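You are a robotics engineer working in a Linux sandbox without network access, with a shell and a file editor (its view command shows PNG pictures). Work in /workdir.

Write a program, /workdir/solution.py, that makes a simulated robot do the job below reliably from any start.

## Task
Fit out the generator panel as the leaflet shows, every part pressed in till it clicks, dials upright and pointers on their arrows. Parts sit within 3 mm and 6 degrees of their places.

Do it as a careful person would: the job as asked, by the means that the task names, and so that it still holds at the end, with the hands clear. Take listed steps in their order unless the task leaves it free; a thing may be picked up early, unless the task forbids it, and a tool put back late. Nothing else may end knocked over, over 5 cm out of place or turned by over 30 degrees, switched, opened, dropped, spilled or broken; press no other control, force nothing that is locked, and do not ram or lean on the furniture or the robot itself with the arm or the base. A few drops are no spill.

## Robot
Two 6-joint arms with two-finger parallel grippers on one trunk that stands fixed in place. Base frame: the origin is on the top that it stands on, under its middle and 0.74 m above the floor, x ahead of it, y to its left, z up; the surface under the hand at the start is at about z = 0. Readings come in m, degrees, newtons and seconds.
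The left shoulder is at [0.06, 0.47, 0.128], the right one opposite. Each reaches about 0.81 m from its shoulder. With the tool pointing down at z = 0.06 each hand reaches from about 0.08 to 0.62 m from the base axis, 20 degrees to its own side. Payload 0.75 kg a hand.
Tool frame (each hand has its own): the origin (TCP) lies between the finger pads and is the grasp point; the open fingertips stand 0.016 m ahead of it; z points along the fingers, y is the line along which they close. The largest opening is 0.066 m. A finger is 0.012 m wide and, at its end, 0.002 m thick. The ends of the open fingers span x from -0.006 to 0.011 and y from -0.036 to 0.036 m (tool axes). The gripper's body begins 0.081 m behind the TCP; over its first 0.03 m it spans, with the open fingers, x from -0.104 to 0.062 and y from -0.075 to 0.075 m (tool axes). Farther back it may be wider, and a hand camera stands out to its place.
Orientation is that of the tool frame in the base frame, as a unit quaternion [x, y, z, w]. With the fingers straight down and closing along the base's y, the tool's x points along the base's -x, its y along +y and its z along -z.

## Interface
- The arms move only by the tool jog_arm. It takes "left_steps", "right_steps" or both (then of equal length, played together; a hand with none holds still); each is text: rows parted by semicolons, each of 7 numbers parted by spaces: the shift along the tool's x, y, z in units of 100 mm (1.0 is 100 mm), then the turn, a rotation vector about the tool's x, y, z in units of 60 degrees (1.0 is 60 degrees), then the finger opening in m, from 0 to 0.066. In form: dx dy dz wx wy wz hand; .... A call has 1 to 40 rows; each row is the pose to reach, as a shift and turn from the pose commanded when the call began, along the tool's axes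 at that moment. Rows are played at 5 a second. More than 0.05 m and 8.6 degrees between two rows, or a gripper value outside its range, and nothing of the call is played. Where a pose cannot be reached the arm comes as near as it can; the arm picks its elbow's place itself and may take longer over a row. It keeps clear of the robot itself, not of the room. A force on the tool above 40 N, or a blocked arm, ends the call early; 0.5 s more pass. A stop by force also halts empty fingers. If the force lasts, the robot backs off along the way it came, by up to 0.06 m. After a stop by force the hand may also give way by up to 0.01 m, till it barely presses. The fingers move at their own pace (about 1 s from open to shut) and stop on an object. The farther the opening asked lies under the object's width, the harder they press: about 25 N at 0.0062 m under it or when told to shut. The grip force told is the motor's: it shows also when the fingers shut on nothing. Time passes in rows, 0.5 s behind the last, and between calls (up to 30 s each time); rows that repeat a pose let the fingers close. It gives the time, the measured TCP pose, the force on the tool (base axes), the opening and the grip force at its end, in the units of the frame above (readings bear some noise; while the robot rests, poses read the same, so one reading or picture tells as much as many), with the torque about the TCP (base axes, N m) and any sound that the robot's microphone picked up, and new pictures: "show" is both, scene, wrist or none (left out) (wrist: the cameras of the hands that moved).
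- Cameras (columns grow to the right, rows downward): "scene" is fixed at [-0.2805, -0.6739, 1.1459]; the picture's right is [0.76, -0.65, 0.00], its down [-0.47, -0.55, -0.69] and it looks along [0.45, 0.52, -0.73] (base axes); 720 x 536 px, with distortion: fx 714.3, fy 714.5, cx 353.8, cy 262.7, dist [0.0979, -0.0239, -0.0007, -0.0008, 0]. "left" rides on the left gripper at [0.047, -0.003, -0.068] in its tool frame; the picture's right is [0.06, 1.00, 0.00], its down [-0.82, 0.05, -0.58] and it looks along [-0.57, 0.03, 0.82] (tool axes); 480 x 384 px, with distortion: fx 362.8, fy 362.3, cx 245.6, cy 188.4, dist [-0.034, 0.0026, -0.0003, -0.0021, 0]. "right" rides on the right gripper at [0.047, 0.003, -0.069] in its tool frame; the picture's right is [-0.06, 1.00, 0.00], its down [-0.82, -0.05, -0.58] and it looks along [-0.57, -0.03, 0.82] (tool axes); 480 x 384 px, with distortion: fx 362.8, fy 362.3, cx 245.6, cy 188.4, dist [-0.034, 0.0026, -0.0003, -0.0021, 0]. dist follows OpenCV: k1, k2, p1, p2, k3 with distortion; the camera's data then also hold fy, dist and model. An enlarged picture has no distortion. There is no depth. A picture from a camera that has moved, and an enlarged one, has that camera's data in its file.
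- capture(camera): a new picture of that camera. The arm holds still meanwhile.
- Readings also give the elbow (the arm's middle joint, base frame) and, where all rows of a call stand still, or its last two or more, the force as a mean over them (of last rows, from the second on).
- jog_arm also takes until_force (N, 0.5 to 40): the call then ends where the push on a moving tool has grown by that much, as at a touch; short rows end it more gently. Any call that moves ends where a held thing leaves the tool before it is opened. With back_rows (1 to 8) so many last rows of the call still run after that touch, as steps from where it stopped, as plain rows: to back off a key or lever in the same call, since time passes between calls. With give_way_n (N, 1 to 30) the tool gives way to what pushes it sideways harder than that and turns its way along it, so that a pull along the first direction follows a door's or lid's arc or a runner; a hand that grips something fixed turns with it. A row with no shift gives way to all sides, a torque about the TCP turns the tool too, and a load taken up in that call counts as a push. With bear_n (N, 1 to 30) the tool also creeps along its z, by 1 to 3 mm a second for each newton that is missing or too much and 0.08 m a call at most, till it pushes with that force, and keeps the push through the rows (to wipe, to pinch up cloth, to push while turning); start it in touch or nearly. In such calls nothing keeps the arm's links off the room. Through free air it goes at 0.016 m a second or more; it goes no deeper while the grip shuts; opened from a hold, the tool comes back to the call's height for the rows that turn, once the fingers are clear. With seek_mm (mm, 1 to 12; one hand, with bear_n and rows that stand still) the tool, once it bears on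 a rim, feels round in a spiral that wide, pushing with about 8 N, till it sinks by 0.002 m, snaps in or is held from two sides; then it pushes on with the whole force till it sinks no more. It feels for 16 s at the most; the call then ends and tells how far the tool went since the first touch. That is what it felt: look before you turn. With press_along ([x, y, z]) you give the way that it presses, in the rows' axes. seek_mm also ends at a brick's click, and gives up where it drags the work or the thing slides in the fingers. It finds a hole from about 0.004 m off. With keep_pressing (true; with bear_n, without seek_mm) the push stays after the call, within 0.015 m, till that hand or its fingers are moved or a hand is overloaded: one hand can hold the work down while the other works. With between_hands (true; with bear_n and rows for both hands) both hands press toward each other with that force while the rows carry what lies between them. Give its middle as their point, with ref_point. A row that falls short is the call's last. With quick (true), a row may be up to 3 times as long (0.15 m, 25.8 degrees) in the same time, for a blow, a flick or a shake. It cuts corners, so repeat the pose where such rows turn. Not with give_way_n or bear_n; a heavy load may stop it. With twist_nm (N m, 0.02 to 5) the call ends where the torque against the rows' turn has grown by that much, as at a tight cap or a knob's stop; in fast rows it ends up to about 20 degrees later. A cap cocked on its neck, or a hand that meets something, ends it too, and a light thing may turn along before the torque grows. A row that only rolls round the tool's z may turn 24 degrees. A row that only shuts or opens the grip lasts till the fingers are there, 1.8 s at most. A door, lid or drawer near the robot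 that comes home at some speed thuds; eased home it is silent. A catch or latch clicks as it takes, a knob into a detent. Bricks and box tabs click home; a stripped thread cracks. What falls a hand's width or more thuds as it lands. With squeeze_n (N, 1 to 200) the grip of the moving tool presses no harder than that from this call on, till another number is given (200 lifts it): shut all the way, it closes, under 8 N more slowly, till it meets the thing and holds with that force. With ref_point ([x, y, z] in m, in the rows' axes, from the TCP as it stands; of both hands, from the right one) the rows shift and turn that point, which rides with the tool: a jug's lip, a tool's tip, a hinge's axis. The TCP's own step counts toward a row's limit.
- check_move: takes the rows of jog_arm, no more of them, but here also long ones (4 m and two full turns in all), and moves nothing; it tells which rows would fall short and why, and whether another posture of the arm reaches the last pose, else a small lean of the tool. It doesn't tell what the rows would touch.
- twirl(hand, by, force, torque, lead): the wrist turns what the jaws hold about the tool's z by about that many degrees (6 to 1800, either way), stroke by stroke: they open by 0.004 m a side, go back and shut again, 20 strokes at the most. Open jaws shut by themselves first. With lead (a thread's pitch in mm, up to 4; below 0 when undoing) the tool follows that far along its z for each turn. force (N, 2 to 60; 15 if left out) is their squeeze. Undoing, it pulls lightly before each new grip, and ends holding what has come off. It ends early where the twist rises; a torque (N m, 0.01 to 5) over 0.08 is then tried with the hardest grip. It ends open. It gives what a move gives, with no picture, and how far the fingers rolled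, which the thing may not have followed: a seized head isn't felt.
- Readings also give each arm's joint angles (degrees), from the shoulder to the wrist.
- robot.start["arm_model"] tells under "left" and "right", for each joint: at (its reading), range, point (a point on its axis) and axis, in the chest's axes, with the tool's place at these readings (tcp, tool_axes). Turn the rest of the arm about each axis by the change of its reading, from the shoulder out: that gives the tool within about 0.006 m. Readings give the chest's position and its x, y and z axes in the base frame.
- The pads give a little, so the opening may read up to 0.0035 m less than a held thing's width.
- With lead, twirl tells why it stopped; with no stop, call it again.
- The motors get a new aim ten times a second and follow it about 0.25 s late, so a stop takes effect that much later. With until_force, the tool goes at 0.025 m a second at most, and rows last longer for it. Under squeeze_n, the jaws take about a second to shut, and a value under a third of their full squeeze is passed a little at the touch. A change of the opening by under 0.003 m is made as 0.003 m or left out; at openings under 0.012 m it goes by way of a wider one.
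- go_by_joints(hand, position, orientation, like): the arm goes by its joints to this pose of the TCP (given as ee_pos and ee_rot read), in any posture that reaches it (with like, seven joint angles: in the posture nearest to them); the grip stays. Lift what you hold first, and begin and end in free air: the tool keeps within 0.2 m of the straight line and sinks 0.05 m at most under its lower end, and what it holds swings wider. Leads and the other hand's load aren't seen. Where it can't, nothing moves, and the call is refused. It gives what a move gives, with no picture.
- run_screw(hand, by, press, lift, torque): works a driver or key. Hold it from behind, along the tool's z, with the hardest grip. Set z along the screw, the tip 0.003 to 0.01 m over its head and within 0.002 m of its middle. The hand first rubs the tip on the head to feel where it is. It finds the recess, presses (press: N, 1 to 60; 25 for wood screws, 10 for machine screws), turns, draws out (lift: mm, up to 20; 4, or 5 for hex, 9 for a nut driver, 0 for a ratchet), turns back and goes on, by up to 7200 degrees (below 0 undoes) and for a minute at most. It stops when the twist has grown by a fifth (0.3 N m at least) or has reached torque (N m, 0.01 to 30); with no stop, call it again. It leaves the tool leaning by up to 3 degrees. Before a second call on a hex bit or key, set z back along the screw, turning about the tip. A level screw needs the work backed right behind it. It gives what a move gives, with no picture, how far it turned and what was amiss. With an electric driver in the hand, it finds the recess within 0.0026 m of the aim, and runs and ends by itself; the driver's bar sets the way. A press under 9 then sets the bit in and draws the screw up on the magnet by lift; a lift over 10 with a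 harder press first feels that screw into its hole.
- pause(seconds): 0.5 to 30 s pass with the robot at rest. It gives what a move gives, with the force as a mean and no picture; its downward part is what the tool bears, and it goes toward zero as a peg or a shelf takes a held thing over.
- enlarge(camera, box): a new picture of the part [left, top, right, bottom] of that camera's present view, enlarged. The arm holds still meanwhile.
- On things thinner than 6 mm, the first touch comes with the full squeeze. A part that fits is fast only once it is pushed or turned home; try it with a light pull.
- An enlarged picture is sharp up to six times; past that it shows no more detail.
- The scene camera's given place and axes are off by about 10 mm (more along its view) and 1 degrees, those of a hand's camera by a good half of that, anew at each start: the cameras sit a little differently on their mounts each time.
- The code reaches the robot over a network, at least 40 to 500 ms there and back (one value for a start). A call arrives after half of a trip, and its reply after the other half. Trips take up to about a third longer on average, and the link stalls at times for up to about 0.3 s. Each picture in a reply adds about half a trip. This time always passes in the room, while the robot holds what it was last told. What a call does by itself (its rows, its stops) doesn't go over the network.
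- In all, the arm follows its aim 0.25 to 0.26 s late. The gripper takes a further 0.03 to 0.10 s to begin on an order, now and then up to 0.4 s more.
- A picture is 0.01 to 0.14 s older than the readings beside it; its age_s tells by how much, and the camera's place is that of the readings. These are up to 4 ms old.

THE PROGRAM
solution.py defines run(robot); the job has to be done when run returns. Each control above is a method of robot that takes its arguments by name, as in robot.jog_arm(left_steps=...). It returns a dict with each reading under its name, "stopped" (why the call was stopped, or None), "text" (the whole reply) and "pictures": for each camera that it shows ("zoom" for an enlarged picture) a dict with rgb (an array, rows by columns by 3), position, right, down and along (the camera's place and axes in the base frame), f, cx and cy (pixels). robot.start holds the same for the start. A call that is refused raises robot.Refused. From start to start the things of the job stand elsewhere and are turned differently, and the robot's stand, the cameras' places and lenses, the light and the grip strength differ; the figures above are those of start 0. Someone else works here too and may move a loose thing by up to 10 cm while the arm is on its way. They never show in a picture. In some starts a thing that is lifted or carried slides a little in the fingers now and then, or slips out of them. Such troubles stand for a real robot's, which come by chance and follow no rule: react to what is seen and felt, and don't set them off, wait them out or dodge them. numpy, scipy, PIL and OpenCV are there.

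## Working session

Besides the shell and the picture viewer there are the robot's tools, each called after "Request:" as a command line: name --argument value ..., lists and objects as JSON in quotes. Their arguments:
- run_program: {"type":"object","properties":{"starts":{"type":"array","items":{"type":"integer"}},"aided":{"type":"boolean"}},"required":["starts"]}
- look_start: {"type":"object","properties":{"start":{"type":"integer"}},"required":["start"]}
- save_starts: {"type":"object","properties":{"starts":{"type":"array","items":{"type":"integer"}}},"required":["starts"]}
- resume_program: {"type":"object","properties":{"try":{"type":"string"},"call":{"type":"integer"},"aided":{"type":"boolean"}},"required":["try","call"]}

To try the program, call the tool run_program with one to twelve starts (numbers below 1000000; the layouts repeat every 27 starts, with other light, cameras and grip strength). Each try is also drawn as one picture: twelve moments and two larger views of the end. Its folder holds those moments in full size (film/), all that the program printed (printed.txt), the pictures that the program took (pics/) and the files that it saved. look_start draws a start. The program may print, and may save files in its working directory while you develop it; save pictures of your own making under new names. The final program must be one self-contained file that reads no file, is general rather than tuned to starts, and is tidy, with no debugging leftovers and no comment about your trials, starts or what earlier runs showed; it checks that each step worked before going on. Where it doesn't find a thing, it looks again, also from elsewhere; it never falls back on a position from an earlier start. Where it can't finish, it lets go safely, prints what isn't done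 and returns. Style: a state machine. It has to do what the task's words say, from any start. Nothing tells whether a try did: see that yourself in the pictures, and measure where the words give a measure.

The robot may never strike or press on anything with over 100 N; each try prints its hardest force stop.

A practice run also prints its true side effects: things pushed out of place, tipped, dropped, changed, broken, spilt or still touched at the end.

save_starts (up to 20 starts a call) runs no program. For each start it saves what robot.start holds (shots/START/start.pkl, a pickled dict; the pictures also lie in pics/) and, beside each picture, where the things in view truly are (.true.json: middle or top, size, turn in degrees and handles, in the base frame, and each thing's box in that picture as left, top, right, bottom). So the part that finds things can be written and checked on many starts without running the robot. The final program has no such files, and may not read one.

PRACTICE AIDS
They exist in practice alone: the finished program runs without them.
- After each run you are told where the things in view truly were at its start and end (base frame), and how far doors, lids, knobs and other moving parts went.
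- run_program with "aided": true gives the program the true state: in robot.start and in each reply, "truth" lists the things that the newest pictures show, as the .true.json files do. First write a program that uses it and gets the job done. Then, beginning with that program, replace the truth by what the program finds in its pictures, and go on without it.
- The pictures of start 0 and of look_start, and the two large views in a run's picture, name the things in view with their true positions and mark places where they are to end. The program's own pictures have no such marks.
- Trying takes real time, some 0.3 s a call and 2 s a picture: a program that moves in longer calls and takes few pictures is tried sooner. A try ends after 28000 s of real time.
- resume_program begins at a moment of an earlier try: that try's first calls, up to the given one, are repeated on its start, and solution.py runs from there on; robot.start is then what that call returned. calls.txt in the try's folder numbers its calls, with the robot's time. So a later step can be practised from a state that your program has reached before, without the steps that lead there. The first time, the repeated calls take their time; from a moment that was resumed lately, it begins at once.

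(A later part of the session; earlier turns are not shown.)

```bash
cd /workdir && cat src/d_parts.py
```

```text
from c_view import *  # build: drop


# --------------------------------------------------------------------- parts

class Face:
    """The marks on a part's top that tell which way it points, drawn so far from its middle."""

    def __init__(self, paint, half):
        self.cell = half * MM / 36
        fine = paint(lattice(np.full(2, 36 * self.cell), self.cell / 3) / MM)
        self.sketch = cv2.GaussianBlur(fine.astype(np.float32), (0, 0), 2.5)[::3, ::3].copy()

    def read(self, view, top, span, steps):
        """The angle by which the marks are turned from this pose, and how plainly they show."""
        pose = top
        for reach, step in steps:
            pose, likeness = match(view, self.sketch, self.cell, pose, span,
                                   np.arange(-reach, reach + step / 2, step) * DEG)
        return bearing(pose[:3, 0] @ top[:3, :3]), likeness


def dial(radius, green_to, red_from):
    """A dial whose scale has this radius in mm; its green and red arcs part at these degrees."""
    def paint(places):
        away = places[..., :2] / radius + (0, .15)
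        out, angle = length(away), (bearing(away) / DEG + 90) % 360 - 90
        tick = 200 - 220 / 6 * np.clip(np.round((200 - angle) * 6 / 220), 0, 6)
        colours = np.full(places.shape, PAINTS['white'])
        colours[(out > .87) & (out < .985) & (angle < 90) & (angle > green_to)] = PAINTS['green']
        colours[(out > .87) & (out < .985) & (angle < red_from) & (angle > -20)] = PAINTS['red']
        lines = (out * np.abs(angle - tick) * DEG < .024) & (out < 1) & ((out > .77) | (tick == 200))
        colours[lines | (out < .146)] = PAINTS['black']
        return colours
    return Face(paint, 16)


def pointer(body, stripe):
    def paint(places):
        marked = (np.abs(places[..., :1]) < 1.2) & (places[..., 1:2] > 0)
        return np.where(marked, PAINTS[stripe], PAINTS[body])
    return Face(paint, 8.5)


class Kind:
    """A kind of part. Its z axis points out of the panel, its y axis up a dial or along a pointer.

    In mm: `pinch` is the height at which it is held; `mouth` and `seat` are the heights of its
    foot over the panel as it enters and when it is home. `tilts` are the degrees at which it
    can rest, the usual one first, and `face` is given where it has to point the right way.
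    """

    def __init__(self, name, solid, pinch, mouth, seat, tilts, face=None):
        self.name, self.solid, self.face = name, solid, face
        self.pinch, self.mouth, self.seat = np.array([0, 0, pinch * MM]), mouth * MM, seat * MM
        self.tilts, self.lying = np.array(tilts) * DEG, sorted(tilts)[1]
        self.middle = np.array([0, 0, solid.height / 2])
        self.width = 2 * np.interp(pinch * MM + np.arange(-4, 5) * MM, solid.z, solid.r).max()
        self.attitudes = np.array([turn(2, azimuth) @ turn(1, tilt) for tilt in self.tilts
                                   for azimuth in self.azimuths(tilt)])

    def azimuths(self, tilt):
        """The turns on the table that tell apart how the part looks at this tilt."""
        if 0 < tilt < np.pi:
            return np.arange(0, 360, 20) * DEG
        return np.arange(0, 90, 10 if self.solid.square else 90) * DEG

    def odds(self, poses):
        """A discount on poses in which the part is not at its usual tilt."""
        rise = poses[..., 2, 2]
        return np.select([np.abs(rise - np.cos(self.tilts[0])) < .1, rise > .99], [1, .9], .65)

    def oriented(self, view, pose, steps=((180, 12), (8, 2))):
        """The pose turned as the part's face shows it, and how plainly that shows."""
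        angle, likeness = self.face.read(view, pose @ frame(2 * self.middle), 1.2 * MM, steps)
        return pose @ frame(axes=turn(2, self.squared(angle))), likeness

    def squared(self, angle):
        """The nearest turn about its axis that leaves the part's shape as it is."""
        return np.round(angle / (np.pi / 2)) * np.pi / 2 if self.solid.square else angle

    def resting(self, place, axes):
        """Poses with these axes that have the middle over the place and the lowest point on it."""
        lowest = (self.solid.rims[0] @ axes[..., 2, :, None]).min((-1, -2))
        return frame(place - axes @ self.middle * (1, 1, 0) - lowest[..., None] * UP, axes)


def lens(paint):
    solid = Solid((0, 14.1, paint), (18.5, 14.1, paint), (26.2, 12.5, paint), (29, 0, paint))
    return Kind(f'{paint} lens', solid, 14, 10, .5, (0, 90, 170))


def button(paint):
    solid = Solid((0, 10.85, paint), (19.7, 10.85, paint), (19.7, 14.5, 'steel'), (24.2, 14.5, 'steel'),
                  (24.2, 13.5, 'steel'), (32.1, 13.5, paint), (33, 0, paint))
    return Kind(f'{paint} button', solid, 27.5, 0, -20, (83, 0, 180))


def knob(paint, stripe):
    solid = Solid(*((z, r, paint) for z, r in ((0, 14.5), (1.5, 14.5), (1.5, 12.1), (16.9, 12.1),
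                                               (18.2, 11.1), (18.2, 0))))
    return Kind(f'{paint} knob', solid, 11, 14, 0, (0, 97, 180), pointer(paint, stripe))


METER = Kind('speed meter', Solid(
    (0, 21.9, 'black'), (28.3, 21.9, 'black'), (28.3, 23.8, 'black'), (38.5, 23.8, 'black'),
    (39.3, 20.6, 'black'), (39.3, 0, 'white'), square=True), 35.5, 0, -28, (0, 86, 180), dial(16.4, 22, 15))
GAUGE = Kind('oil gauge', Solid(
    (0, 22.6, 'steel'), (27.7, 22.6, 'steel'), (27.7, 26, 'steel'), (38.2, 26, 'steel'),
    (39.1, 22.2, 'steel'), (39.1, 0, 'white')), 35, 0, -28, (0, 83, 180), dial(17.8, 38, 30))
BUZZER = Kind('buzzer', Solid(
    (0, 11, 'black'), (19.4, 11, 'black'), (19.4, 15, 'black'), (31.5, 15, 'black'),
    *((33.2, r, 'steel') for r in (11.8, 9.95, 7.75, 5.9, 3.7, 0))), 27.5, 0, -20, (0, 85, 180))
MUSHROOM = Kind('mushroom button', Solid(
    (0, 10.9, 'black'), (19.9, 10.9, 'black'), (19.9, 14.4, 'black'), (32.7, 14.4, 'black'),
    (32.7, 19.9, 'red'), (42.8, 19.9, 'red'), (48, 0, 'red')), 36, 0, -20, (0, 75, 170))
BULB = Kind('bulb', Solid(
    (0, 5.5, 'steel'), (1, 6.3, 'steel'), (11.75, 6.5, 'steel'), (22.25, 6.5, 'white'), (23.65, 4.1, 'white'),
    (24, 0, 'yellow')), 18.5, 10, 0, (90, 0, 180))

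# The leaflet's steps in their order: each part with its place on the panel, in mm.
KIT = [*zip((METER, GAUGE, BUZZER, MUSHROOM), (hole[:2] for hole in HOLES)),
       *((BULB, (x, LAMP_ROW)) for x in COLUMNS),
       *zip(map(lens, ('white', 'green', 'orange', 'red')), ((x, LAMP_ROW) for x in COLUMNS)),
       *zip(map(button, ('blue', 'green', 'red', 'yellow')), (hole[:2] for hole in HOLES[4:])),
       *zip((knob('black', 'white'), knob('grey', 'red')), SHAFTS)]


# ------------------------------------------------------------- finding parts

# How far a paint may differ: in its tint, and in the logarithm of its brightness down and up.
LEEWAY = {'table': (.05, .4, .25), 'panel': (.06, .35, .25), 'black': (.15, 9, .5),
          'grey': (.08, .35, .3), 'steel': (.15, .7, 9), 'white': (.09, .22, 9)}
BRIGHT_LEEWAY = (.13, .7, .45)
LIKELY, SURE = .2, .3


@functools.cache
def paint_table():
    """How much every colour, in steps of 4, looks like each paint."""
    def split(colours):
        top = colours.max(-1, keepdims=True) + 10
        return (colours + 10) / top, np.log(top[..., 0])

    tints, levels = split(np.moveaxis(np.mgrid[2:256:4, 2:256:4, 2:256:4], 0, -1).astype(np.float32))
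    likeness = []
    for paint, colour in PAINTS.items():
        (tint, level), (off, down, up) = split(np.array(colour)), LEEWAY.get(paint, BRIGHT_LEEWAY)
        misfit = ((length(tints - tint) / off) ** 2
                  + ((levels - level) / np.where(levels < level, down, up)) ** 2)
        likeness.append((255 * np.exp(-misfit / 2)).astype(np.uint8))
    return np.stack(likeness, -1)


class Sighting:
    """A part at rest somewhere, and how well a picture bore that out (0 to 1)."""

    def __init__(self, kind, pose, score):
        self.kind, self.pose, self.score = kind, pose, score
        self.middle = carry(pose, kind.middle)[0]
        self.outline = carry(pose, kind.solid.rims[0])

    def overlaps(self, other, margin=0.):
        return length(self.middle - other.middle) < .46 * (self.kind.width + other.kind.width) + margin

    def agrees_with(self, other):
        return (self.kind is other.kind and length(self.middle - other.middle) < 8 * MM
                and self.pose[:3, 2] @ other.pose[:3, 2] > np.cos(30 * DEG))


class Finder:
    """Finds parts in one view; `table` is the table's colour as that camera shows it."""

    def __init__(self, view, table, panel):
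        self.view, self.panel = view, panel
        colours = view.rgb * np.float32(PAINTS['table'] / table)
        blurred = cv2.GaussianBlur(colours, (0, 0), 1.2)
        slope = np.hypot(cv2.Sobel(blurred, -1, 1, 0), cv2.Sobel(blurred, -1, 0, 1)).max(2) / 8
        ground = self.liken(blurred)[..., [PAINT_NUMBER['table'], PAINT_NUMBER['panel']]]
        on_panel = view.hull(carry(panel.pose, panel.corners))
        ground[..., 1] *= cv2.dilate(view.hull(panel.box()), disc(9))
        plain = (slope < 2.2) & (np.where(on_panel, ground[..., 1], ground[..., 0]) > 40)
        plain = cv2.morphologyEx(np.uint8(plain * view.clear), cv2.MORPH_OPEN, np.ones((7, 7)))
        _, labels, stats, _ = cv2.connectedComponentsWithStats(plain, connectivity=4)
        wide = stats[:, cv2.CC_STAT_AREA] > (45 * MM * view.focal / view.eye[2]) ** 2
        self.bare = plain * wide[labels]
        self.ground = ground.max(2) / np.float32(255)
        self.likeness = self.liken(colours)
        self.likeness[self.bare > 0] //= 3
        for points in [carry(panel.pose, rim) for rim in panel.rims] + panel.bodies():
            self.likeness[view.hull(points) > 0] //= 2

    @staticmethod
    def liken(colours):
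        return paint_table()[tuple(np.moveaxis(np.clip(colours // 4, 0, 63).astype(int), -1, 0))]

    def skin(self, kind, poses):
        """The patches of the part at these poses, and the area of each that shows."""
        toward = (self.view.eye - carry(poses, kind.middle)) @ poses[..., :3, :3]
        return carry(poses, kind.solid.skin[0]), kind.solid.areas[(toward[..., 0, :] @ OUTLOOKS.T).argmax(-1)]

    def paint_score(self, kind, poses):
        """How well each paint that should show does show."""
        points, areas = self.skin(kind, poses)
        pixels, paints = self.view.project(points), kind.solid.skin[2]
        seen = areas * self.view.sees(pixels)
        column, row = np.moveaxis(np.clip(pixels + .5, 0, np.array(self.ground.shape[::-1]) - 1).astype(int), -1, 0)
        members = paints[:, None] == np.unique(paints)
        totals = seen @ members + 1e-12
        means = (seen * self.likeness[row, column, paints] / 255) @ members / totals
        weights = totals ** .7 / (totals ** .7).sum(-1, keepdims=True)
        return ((means + .03) ** weights).prod(-1) * np.minimum(1, seen.sum(-1) / areas.sum(-1) + .2) ** 2

    def free_share(self, pixels):
        """The share of bare table or panel at these pixels."""
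        seen = self.view.sees(pixels)
        return (sample(self.ground, pixels) > .15)[seen].sum() / (seen.sum() + 1)

    def score(self, kind, pose):
        """The product of how well the paints, the edges and the surroundings bear the part out."""
        _, pixels, normals = self.view.trace(kind.solid, pose)
        hull = cv2.convexHull(self.view.project(carry(pose, kind.solid.rims[0])).astype(np.float32))[:, 0]
        outer = np.array([cv2.pointPolygonTest(hull, pixel, True) < 1 for pixel in pixels.tolist()])
        if outer.sum() < 8:
            return 0.
        edges = np.average(self.view.agreement(pixels, normals), weights=1 + 2 * outer)
        halo = pixels[outer] + unit(pixels[outer] - hull.mean(0)) * (
            3 * MM * self.view.focal / length(pose[:3, 3] - self.view.eye))
        in_view = min(1, self.view.sees(hull).mean() + .15)
        return (np.sqrt(self.paint_score(kind, pose)) * edges * (.2 + .8 * self.free_share(halo))
                * in_view * kind.odds(pose))

    def settle(self, kind, pose):
        """Slide and turn the part on its ground till it lies where the picture shows it."""
        turns = kind.solid.square or abs(pose[2, 2]) < .999
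        pivot = carry(pose, kind.pinch)[0]
        swung = frame(pivot, turn(2, np.arange(-30, 31, 5) * DEG if turns else [0])) @ frame(-pivot) @ pose
        reach = int(np.clip(4.5 * MM * self.view.focal / length(pivot - self.view.eye), 4, 11))
        _, pose, shift = self.view.best_shift(kind.solid, swung, reach)
        pose = frame(self.view.meet(self.view.project(pivot) + shift, pivot[2]) - pivot) @ pose
        pose = self.view.fit(kind.solid, pose, doubt((4, 4, .5), (.01, .01, 4 if turns else .01)), (2, 2, 2))[0]
        score = self.score(kind, pose)
        if kind.face and pose[2, 2] > .99 and score > LIKELY:
            pose, likeness = kind.oriented(self.view, pose)
            score *= min(1, .3 + likeness)
        return Sighting(kind, pose, score)

    def blobs(self):
        """Patches of one paint, or of anything but table: the paint's numbers, middle and area."""
        masks = [(list(PAINT_NUMBER.values()), self.bare == 0)]
        masks += [([PAINT_NUMBER[paint]], self.likeness[..., PAINT_NUMBER[paint]] > 90)
                  for paint in ('black', 'white', 'red', 'orange', 'yellow', 'green', 'blue')]
        bridge = 2 * int(5 * MM * self.view.focal / self.view.eye[2]) + 1
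        for paints, mask in masks:
            mask = cv2.morphologyEx(np.uint8(mask * self.view.clear), cv2.MORPH_OPEN, np.ones((3, 3)))
            mask = cv2.morphologyEx(mask, cv2.MORPH_CLOSE, disc(bridge))
            for contour in cv2.findContours(mask, cv2.RETR_LIST, cv2.CHAIN_APPROX_SIMPLE)[0]:
                moments = cv2.moments(contour)
                if moments['m00'] > 25 and cv2.contourArea(contour, True) < 0:
                    yield paints, np.array([moments['m10'], moments['m01']]) / moments['m00'], moments['m00']

    def guesses(self, kind, paints, pixel, area, ground):
        """Poses at which the part's patches of these paints would make the blob, with their scores."""
        poses = kind.resting(self.view.meet(pixel, ground + kind.middle[2]) * (1, 1, 0) + ground * UP, kind.attitudes)
        points, areas = self.skin(kind, poses)
        areas = areas * np.isin(kind.solid.skin[2], paints) + 1e-12
        middles = np.einsum('np,npk->nk', areas, points) / areas.sum(1)[:, None]
        poses = frame(self.view.meet(pixel, middles[:, 2:]) - middles) @ poses
        ratio = np.maximum(areas.sum(1) / area, area / areas.sum(1))
        scores = self.paint_score(kind, poses) / np.sqrt(ratio) * np.sqrt(kind.odds(poses))
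        return zip(scores, itertools.repeat(kind), poses)

    def find(self, kinds):
        """Sightings of these kinds, on the table or on the panel; rivals for one thing included."""
        found = []
        for paints, pixel, size in self.blobs():
            ground = PANEL_TOP * self.panel.covers(self.view.meet(pixel, PANEL_TOP + 10 * MM))
            scale = length(self.view.meet(pixel, ground + 15 * MM) - self.view.eye) / self.view.focal
            area = size * scale ** 2 / length(self.view.rays(pixel)) ** 3
            ring = pixel + circle(24)[:, :2] * (np.sqrt(area / np.pi) + 12 * MM) / scale
            if not (6 * MM) ** 2 < area < (80 * MM) ** 2 or self.free_share(ring) < .3:
                continue
            guesses = [guess for kind in kinds if np.isin(kind.solid.skin[2], paints).any()
                       for guess in self.guesses(kind, paints, pixel, area, ground)]
            tried = []
            for score, kind, pose in sorted(guesses, key=lambda guess: -guess[0]):
                if score < .25 or len(tried) == 5:
                    break
                if not any(kind is other and pose[:3, 2] @ axis > .8 for other, axis in tried):
                    tried.append((kind, pose[:3, 2]))
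                    found.append(self.settle(kind, pose))
        found = best_of(sighting for sighting in found if sighting.score > LIKELY)
        return [part for rank, part in enumerate(found) if not any(
            self.hidden(part, better.outline) and not better.overlaps(part) for better in found[:rank])]

    def hidden(self, part, points):
        """Whether the part's middle shows within the convex body round the points."""
        return sample(self.view.hull(points), self.view.project(part.middle)) > 0

    def doubt_of(self, part):
        """The factor by which to lower the score of an earlier sighting that was not repeated."""
        pixels = self.view.project(part.outline)
        if sample(self.bare, pixels, cv2.BORDER_CONSTANT).mean() > .8:
            return 0
        in_view = self.view.sees(pixels).all() and unit(self.view.eye - part.middle)[2] > .8
        return .8 if in_view and not self.hidden(part, self.panel.box()) else 1


def best_of(sightings):
    """The best sighting of each kind at each place."""
    kept = []
    for sighting in sorted(sightings, key=lambda sighting: -sighting.score):
        if not any(other.kind is sighting.kind and other.overlaps(sighting) for other in kept):
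            kept.append(sighting)
    return kept


def share_out(sightings, kinds):
    """The sightings that together best account for these parts, with one part to a thing."""
    things = []
    for sighting in sorted(sightings, key=lambda sighting: -sighting.score):
        rivals = next((rivals for rivals in things if rivals[0].overlaps(sighting)), None)
        if rivals is None:
            things.append(rivals := [])
        rivals.append(sighting)
    table = [[next((rival for rival in rivals if rival.kind is kind), None) for rivals in things]
             for kind in kinds]
    gains = np.array([[entry.score ** 2 if entry else 0 for entry in row] for row in table])
    pairs = zip(*linear_sum_assignment(gains.reshape(len(kinds), len(things)), maximize=True))
    return [table[row][column] for row, column in pairs if table[row][column]]
```

```bash
cd /workdir && cat src/e_room.py src/f_arm.py
```

```text
from d_parts import *  # build: drop


# ---------------------------------------------------------------------- room

CELL = 2.5 * MM
CORNER = np.array([-.16, -.72])
PLACES = np.stack(np.broadcast_arrays(CORNER[0] + CELL * np.arange(400)[:, None],
                                      CORNER[1] + CELL * np.arange(600), 0.), -1).astype(np.float32)
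LEVELS = np.r_[0:156:4, 156:420:12] * MM
FARTHEST = 70 * MM
CLUTTER_TOP = 80 * MM
BOARDS_FROM, BOARD_SLOPE, BOARD_TOP = .46, 1.95, .275

# Balls that make up the hand: x, y, z in the tool frame and radius, in mm. A finger's lie along
# its edges, at several distances from its tip, with y from its pad. The body's include a margin.
FINGER_BALLS = np.array([
    (3.7 + across * (4 + widening * back), 1 + thickening * back, 16 - back, 1.2 + .06 * back)
    for back in (1, 8, 16, 25, 34, 43, 53, 65) for across, widening, thickening in (
        (-1, .31, .14), (1, .31, .14), (-1, .14, .38), (0, 0, .38), (1, .14, .38))]) * MM
BODY_BALLS = np.array(
    [(x, y, -74, 7) for x in (-12, 20) for y in (-73, -44, -15, 15, 44, 73)]
    + [(x, y, -95, 7) for x in (-12, 20) for y in (-73, 73)]
    + [(x, y, z, 7) for x, z in ((-102, -95), (-114, -116), (-76, -106), (-76, -130))
       for y in (-19, 19)]
    + [(51, 0, -76, 14), (-15, 0, -115, 36), (-6, 0, -160, 42), (0, 0, -200, 46)]) * MM
FOREARM_RADIUS = 45 * MM
NO_LOAD = np.zeros((0, 4))


@functools.cache
def mounts():
    """The heights of the robot's own feet and post."""
    heights = np.where(length(PLACES[..., :2]) < 52 * MM, .05, 0)
    heights[length(PLACES[..., :2]) < 36 * MM] = LEVELS[-1]
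    for shoulder in SHOULDER.values():
        away = PLACES[..., :2] - shoulder[:2]
        heights[(away[..., 0] < 0) & (np.abs(away[..., 1]) < .055)] = .08
        heights[length(away) < .105] = .156
    return heights


def cells(points):
    """The map's row and column at each point."""
    index = ((points[..., :2] - CORNER) / CELL + .5).astype(int)
    return tuple(np.clip(index[..., k], 0, PLACES.shape[k] - 1) for k in (0, 1))


def stamp(heights, points):
    """Raise the map under the convex body round these points to its top."""
    mask = np.zeros(heights.shape, np.uint8)
    cv2.fillConvexPoly(mask, cv2.convexHull(np.stack(cells(points)[::-1], -1).astype(np.int32)), 1)
    np.maximum(heights, mask * points[:, 2].max(), out=heights)


class Clutter:
    """The heights of the things that are not the job's, carved out by the sight of bare table."""

    def __init__(self):
        self.upper_bound = np.full(PLACES.shape[:2], CLUTTER_TOP, np.float32)
        self.seen, self.paper = np.zeros((2, *PLACES.shape[:2]), bool)

    def carve(self, view, bare, white):
        def mapped(mask, level):
            grid = np.c_[(0, CELL, 0), (CELL, 0, 0), np.r_[CORNER, level] - view.eye]
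            return cv2.warpPerspective(np.uint8(mask), camera @ grid, PLACES.shape[1::-1],
                                       flags=cv2.INTER_NEAREST | cv2.WARP_INVERSE_MAP) > 0

        camera = np.c_[np.eye(3, 2) * view.focal, np.r_[view.centre, 1]] @ view.pose[:3, :3].T
        self.seen |= mapped(view.clear, 0)
        self.paper |= mapped(white * view.clear, 0)
        for level in np.arange(0, CLUTTER_TOP, 8 * MM):
            free = mapped(bare, level)
            self.upper_bound[free] = np.minimum(self.upper_bound[free], level)

    def heights(self):
        """The map of heights. What is large, at the back and white or unseen is a leaning leaflet."""
        taken = np.uint8(self.upper_bound > 0)
        paper = cv2.morphologyEx(taken * (self.paper | ~self.seen), cv2.MORPH_CLOSE, np.ones((31, 31)))
        boards = cv2.morphologyEx(taken * cv2.dilate(paper, disc(7)), cv2.MORPH_OPEN, np.ones((13, 25)))
        behind = np.maximum.accumulate(boards * (PLACES[..., 0] > BOARDS_FROM), axis=0).cumsum(0) * CELL
        things = self.upper_bound * cv2.morphologyEx(taken * (behind == 0), cv2.MORPH_OPEN, np.ones((3, 3)))
        heights = np.maximum(things, np.minimum(behind * BOARD_SLOPE, BOARD_TOP))
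        return np.maximum(cv2.dilate(heights, disc(3)), mounts())


class Room:
    """Tells how far places and arms are from what stands on the table."""

    def __init__(self, heights):
        flat = [cv2.distanceTransform(np.uint8(heights < level + .5 * MM), cv2.DIST_L2, 5)
                for level in LEVELS]
        flat = [np.clip((layer - .5) * np.float32(CELL), 0, FARTHEST) ** 2 for layer in flat]
        self.gaps = np.empty((len(LEVELS),) + heights.shape, np.uint8)
        for k, level in enumerate(LEVELS):
            nearest = flat[k].copy()
            for under in range(k):
                rise = np.float32(level - LEVELS[under + 1])
                if rise < FARTHEST:
                    np.minimum(nearest, flat[under] + rise ** 2, out=nearest)
            self.gaps[k] = np.sqrt(nearest) / MM + .5

    def gap(self, points):
        level = np.interp(points[..., 2], LEVELS[:-1], np.arange(len(LEVELS) - 1))
        under, cell = level.astype(int), cells(points)
        low, high = self.gaps[(under, *cell)], self.gaps[(under + 1, *cell)]
        return (low + (level - under) * (high - low)) * MM

    def clearance(self, side, joints, opening, load=NO_LOAD):
        """How near the arm, with a load of balls in its hand, comes to anything."""
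        tool, elbow, wrist = links(side, joints)
        finger = FINGER_BALLS + (0, opening / 2, 0, 0)
        balls = np.vstack([BODY_BALLS, finger, finger * (1, -1, 1, 1), load])
        centres = carry(tool, balls[:, :3])
        nearest = (self.gap(centres) - balls[:, 3]).min(-1)
        table = (centres[..., :len(BODY_BALLS), 2] - BODY_BALLS[:, 3]).min(-1)
        forearm = wrist[..., None, :] + np.c_[[.2, .4, .6]] * (elbow - wrist)[..., None, :]
        return np.min([nearest, table, self.gap(forearm).min(-1) - FOREARM_RADIUS], 0)


def densely(path, step=1.5 * DEG):
    """The path through joint space, filled in."""
    pieces = [np.linspace(a, b, 2 + int(np.abs(b - a).max() / step))[1:]
              for a, b in zip(path, path[1:])]
    return np.vstack([path[0]] + pieces)


def aloft(arm, joints, height, reach):
    """The nearest posture with the tool at least that high and at most that far out."""
    tool = links(arm.side, joints)[0]
    tool[2, 3] = max(tool[2, 3], height)
    out = (tool[:3, 3] - SHOULDER[arm.side]) * (1, 1, 0)
    ins = max(0, length(out) - reach) + np.arange(0, .15, .01)
    options, margins = arm.solve(frame(-ins[:, None] * unit(out)) @ tool)
    usable = (margins > 0) & (np.abs(options - joints).max(1) < 80 * DEG)
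    return options[usable.argmax()] if usable.any() else joints


def route(room, arm, goal):
    """A short way through joint space that keeps clear of everything."""
    side, start, opening = arm.side, arm.joints, max(arm.grip, arm.opening)
    ways = [[start, goal]] + [
        [start, aloft(arm, start, height, reach), aloft(arm, goal, height, reach), goal]
        for reach in (.6, .42, .3) for height in (.09, .12, .16, .21, .27)]
    best = -np.inf, None
    for way in ways:
        path = densely(way)
        gaps = room.clearance(side, path, opening, arm.load)
        tips = links(side, path)[0][:, :3, 3]
        wanted = np.minimum.reduce([np.full(len(path), 25 * MM)] + [
            gaps[end] - 3 * MM + .12 * length(tips - tips[end]) for end in (0, -1)])
        shortfall = min((gaps - wanted).min(), tips[:, 2].min() - tips[[0, -1], 2].min() + .01)
        if shortfall >= 0:
            return way
        if shortfall > best[0] and gaps.min() >= min(gaps[0], gaps[-1], 8 * MM) - 2 * MM:
            best = shortfall, way
    if best[1] is None:
        raise Trouble(f'no free way for the {side} arm')
    return best[1]
from e_room import *  # build: drop


# ---------------------------------------------------------------------- arms

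WIDE_OPEN = 66 * MM
FAST, SLOW = .22, .05
MOST_TRIM = doubt(10, 3)

# The joints' lag behind their aims: a fixed part and a part for each metre of reach.
SAG = np.array([[0, .22, -.25, 0, -.07, 0], [0, -3.1, 0, 0, 0, 0]]) * DEG
FRICTION = np.array([[.12, .35, .3, .15, .18, .12], [0, 1.4, 0, 0, 0, 0]]) * DEG

# The joints' errors: an offset at the middle posture and a slope from there.
ERROR_DOUBT = np.array([[1.2, .6, .4, 2.5, 1.5, 1.5], [.3, .3, .3, .5, .5, .3]]) * DEG
MIDDLE = np.array([0, 10, 90, 0, 80, 0]) * DEG


def slack(side, read, way):
    """How far the aims must lead the joints, for their sag and their friction along the way."""
    reach = length((links(side, read)[2] - SHOULDER[side])[..., :2])[..., None]
    return SAG[0] + SAG[1] * reach + way * (FRICTION[0] + FRICTION[1] * reach)


class Arm:
    """One arm with its camera.

    Poses and joints are true ones, but for three in the motors' terms: `read` is what they
    tell, `wanted` what they should tell, and `aim` what they were told.
    """

    def __init__(self, robot, side):
        self.robot, self.side, self.grip, self.load = robot, side, WIDE_OPEN, NO_LOAD
        self.errors, self.clicks, self.table = np.zeros_like(ERROR_DOUBT), 0, None
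        self.note(robot.start)
        self.told_mount = (inverse(links(side, self.read)[0])
                           @ camera_pose(robot.start['pictures'][side]))
        self.mount, self.mounted, self.blank = self.told_mount, False, None
        self.relax()

    def note(self, reply):
        tool = frame(reply[self.side + '_ee_pos'],
                     Rotation.from_quat(reply[self.side + '_ee_rot']).as_matrix())
        self.read, self.opening = joints_for(self.side, tool), reply[self.side + '_opening']
        self.reply = reply
        heard = reply['text'].partition('heard:')[2].partition('\n')[0]
        self.clicks += 'snap' in heard or 'click' in heard

    def relax(self):
        """Aim at where the arm is, which also ends any push."""
        self.wanted, self.way, self.trim = self.read, np.zeros(6), np.zeros(6)
        self.aim = np.clip(self.read + slack(self.side, self.read, self.way), *LIMITS[self.side])
        pose = links(self.side, self.aim)[0]
        self.note(self.robot.go_by_joints(
            hand=self.side, position=pose[:3, 3].tolist(), like=self.reply[self.side + '_joint angles'],
            orientation=Rotation.from_matrix(pose[:3, :3]).as_quat().tolist()))

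    def true(self, read, errors=None):
        """The joints' true angles at these readings."""
        offset, slope = self.errors if errors is None else errors
        return read + offset + slope * (read - MIDDLE)

    def reading(self, joints):
        return (joints - self.errors[0] + self.errors[1] * MIDDLE) / (1 + self.errors[1])

    def solve(self, tools):
        """Joint angles for tool poses, and the angle by which they keep within their limits."""
        joints = joints_for(self.side, tools)
        read, (least, most) = self.reading(joints), LIMITS[self.side]
        return joints, np.minimum(read - least, most - read).min(-1)

    @property
    def joints(self):
        return self.true(self.read)

    @property
    def tool(self):
        return links(self.side, self.joints)[0]

    def play(self, aims, **options):
        """Send the arm through these aims, one to a row."""
        while len(aims):
            poses = inverse(links(self.side, self.aim)[0]) @ links(self.side, aims[:40])[0]
            turns = Rotation.from_matrix(poses[:, :3, :3]).as_rotvec()
            count = min(len(poses), 1 + np.argmax(np.r_[length(turns) > 110 * DEG, True]))
            table = np.c_[poses[:, :3, 3] / .1, turns / (60 * DEG), np.full(len(poses), self.grip)]
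            rows = ';'.join(' '.join(f'{x:.6f}' for x in row) for row in table[:count])
            self.note(self.robot.jog_arm(**{self.side + '_steps': rows}, **options))
            self.aim, aims = aims[count - 1], aims[count:]
            halt = self.reply['stopped'] or 'out of reach' in self.reply['text'] and 'out of reach'
            if halt and 'bear_n' not in options:
                self.relax()
                raise Trouble(f'the {self.side} arm was halted: {halt}')

    def follow(self, path, speed=FAST, correction=None):
        """Go through these joint angles; with a correction, make up that share of the last miss."""
        path = densely([self.wanted, *self.reading(np.array(path))], .2 * DEG)
        ways = np.array(list(itertools.accumulate(
            np.diff(path, axis=0), lambda way, step: np.clip(way + step / (.15 * DEG), -1, 1),
            initial=self.way)))
        miss = change_to(*links(self.side, np.array([self.wanted, self.read]))[0])
        trim = np.zeros(6) if correction is None else np.clip(self.trim + correction * miss, -MOST_TRIM, MOST_TRIM)
        leading = links(self.side, path + slack(self.side, path, ways))[0]
        aims = joints_for(self.side, nudged(leading, np.linspace(self.trim, trim, len(path))))
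        aims = np.clip(aims, *LIMITS[self.side])
        aims[0], self.wanted, self.way, self.trim = self.aim, path[-1], ways[-1], trim
        tools, aimed = links(self.side, path)[0], links(self.side, aims)[0]
        steps, jumps = change_to(tools[1:], tools[:-1]), change_to(aimed[1:], aimed[:-1])
        effort = np.maximum.reduce([length(steps[:, :3]) * 5 / speed, length(jumps[:, :3]) * 5 / FAST,
                                    length(jumps[:, 3:]) / (7 * DEG),
                                    np.abs(np.diff(aims, axis=0)).max(1) / (8 * DEG)])
        clock = np.r_[0, np.cumsum(effort + 1e-9)]
        shares = np.r_[.4, .8, np.ones(max(0, int(clock[-1] - 1.4))), .8, .4] if clock[-1] > 1 else np.r_[.7, .3]
        ticks = np.cumsum(shares) / shares.sum() * clock[-1]
        self.play(np.stack([np.interp(ticks, clock, column) for column in aims.T], 1))

    def glide(self, goal, speed=SLOW, correction=0.):
        """Take the tool straight to the pose."""
        start = links(self.side, self.true(self.wanted))[0]
        change = change_to(goal, start)
        self.follow(joints_for(self.side, nudged(start, np.linspace(0, change, 9)[1:])), speed, correction)

    def home_in(self, goal, back, gaps):
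        """Come up to the pose in steps, from so far along `back`, each making up the last miss."""
        for count, gap in enumerate(gaps):
            self.glide(frame(gap * MM * back) @ goal, correction=.8 if count else 0)

    def lift(self, height):
        """Go straight up."""
        start = links(self.side, self.true(self.wanted))[0]
        self.glide(raised(start, min(height, 12 * MM)))
        if height > 12 * MM:
            self.glide(raised(start, height), 2 * SLOW)

    def set_grip(self, opening):
        self.grip = float(np.clip(opening, 0, WIDE_OPEN))
        self.play(self.aim[None])

    def press(self, force, rows=10, **options):
        """Push straight down, then ease off."""
        down = -links(self.side, self.aim + self.joints - self.read)[0][2, :3]
        self.play(np.tile(self.aim, (rows, 1)), bear_n=force, press_along=down.tolist(), **options)
        self.relax()

    def picture(self):
        """An undistorted picture, and the joints' readings that go with it."""
        picture = self.robot.enlarge(camera=self.side, box=[0, 0, 480, 384])['pictures']['zoom']
        self.read = joints_for(self.side, camera_pose(picture) @ inverse(self.told_mount))
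        return picture

    def look(self):
        """A view without the fingers. The first ones also show how the camera sits on the hand."""
        picture = self.picture()
        if not self.mounted:
            pose, _, share = find_fingers(View(picture, self.told_mount), self.opening)
            log('fingers', self.side, share, change_to(pose, np.eye(4)) / doubt(1, 1))  # dev
            if share > .7:
                self.mount, self.mounted = inverse(pose) @ self.told_mount, True
        view = View(picture, self.tool @ self.mount)
        for hull in Fingers(self.opening).hulls:
            view.cover(carry(self.tool, hull), 3)
        if self.blank is None:
            self.blank = View(picture, self.mount)
            self.blank.clear = cv2.erode(view.clear, disc(41), borderValue=0)
        return view

    def hide_load(self, view):
        """Leave out of the view what the held part may hide."""
        for ball in self.load:
            view.cover(carry(self.tool, ball[:3] + ball[3] * OUTLOOKS))

    def would_see(self, camera, spots):
        """Which spots a camera at this pose would see from high enough, clear of the fingers."""
        seen = [self.blank.sees(self.blank.project(carry(self.mount @ inverse(camera), spots + rise * UP)))
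                for rise in (0, 30 * MM)]
        return seen[0] & seen[1] & (unit(camera[:3, 3] - spots)[:, 2] > np.cos(40 * DEG))

    def viewpoints(self, room, targets, distance, leans, heading=0.):
        """Free postures from which the camera faces one of the targets, with the camera's poses."""
        headings = heading + np.arange(0, 360, 30)[:, None] * DEG
        axes = tool_axes(headings, np.array(leans) * DEG).reshape(-1, 3, 3)
        ahead = self.mount[:3, 3] + distance * unit(self.mount[:3, 2] - .1 * self.mount[:3, 1])
        tools = frame(np.asarray(targets)[:, None] - axes @ ahead, axes).reshape(-1, 4, 4)
        joints, margins = self.solve(tools)
        joints, tools = joints[margins > 2 * DEG], tools[margins > 2 * DEG]
        free = room.clearance(self.side, joints, WIDE_OPEN, self.load) > 22 * MM
        return joints[free], tools[free] @ self.mount

    def effort(self, joints):
        """Roughly the seconds that it takes to get to these postures."""
        return np.abs(joints - self.joints).max(-1) / (35 * DEG) + 1


def calibrate(arms, sightings, panel_pose):
    """Find the joints' errors and the panel's pose that explain all sightings of the panel."""
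    def unpack(x):
        pose = nudged(panel_pose, np.r_[x[:2], 0, 0, 0, x[2]])
        return pose, dict(zip(arms, x[3:].reshape(len(arms), *ERROR_DOUBT.shape) * ERROR_DOUBT))

    def misfit(x):
        pose, errors = unpack(x)
        terms = [x[:3] / (.03, .03, .1), x[3:]]
        for side, read, seen, weight in sightings:
            arm = arms[side]
            camera = links(side, arm.true(read, errors[side]))[0] @ arm.mount
            term = weight @ change_to(camera @ seen, pose)
            terms.append(term / (1 + term @ term / 25) ** .25)
        return np.concatenate(terms)

    first = np.r_[0, 0, 0, np.ravel([arm.errors / ERROR_DOUBT for arm in arms.values()])]
    pose, errors = unpack(least_squares(misfit, first, x_scale='jac').x)
    for side, arm in arms.items():
        arm.errors = errors[side]
    return pose
```

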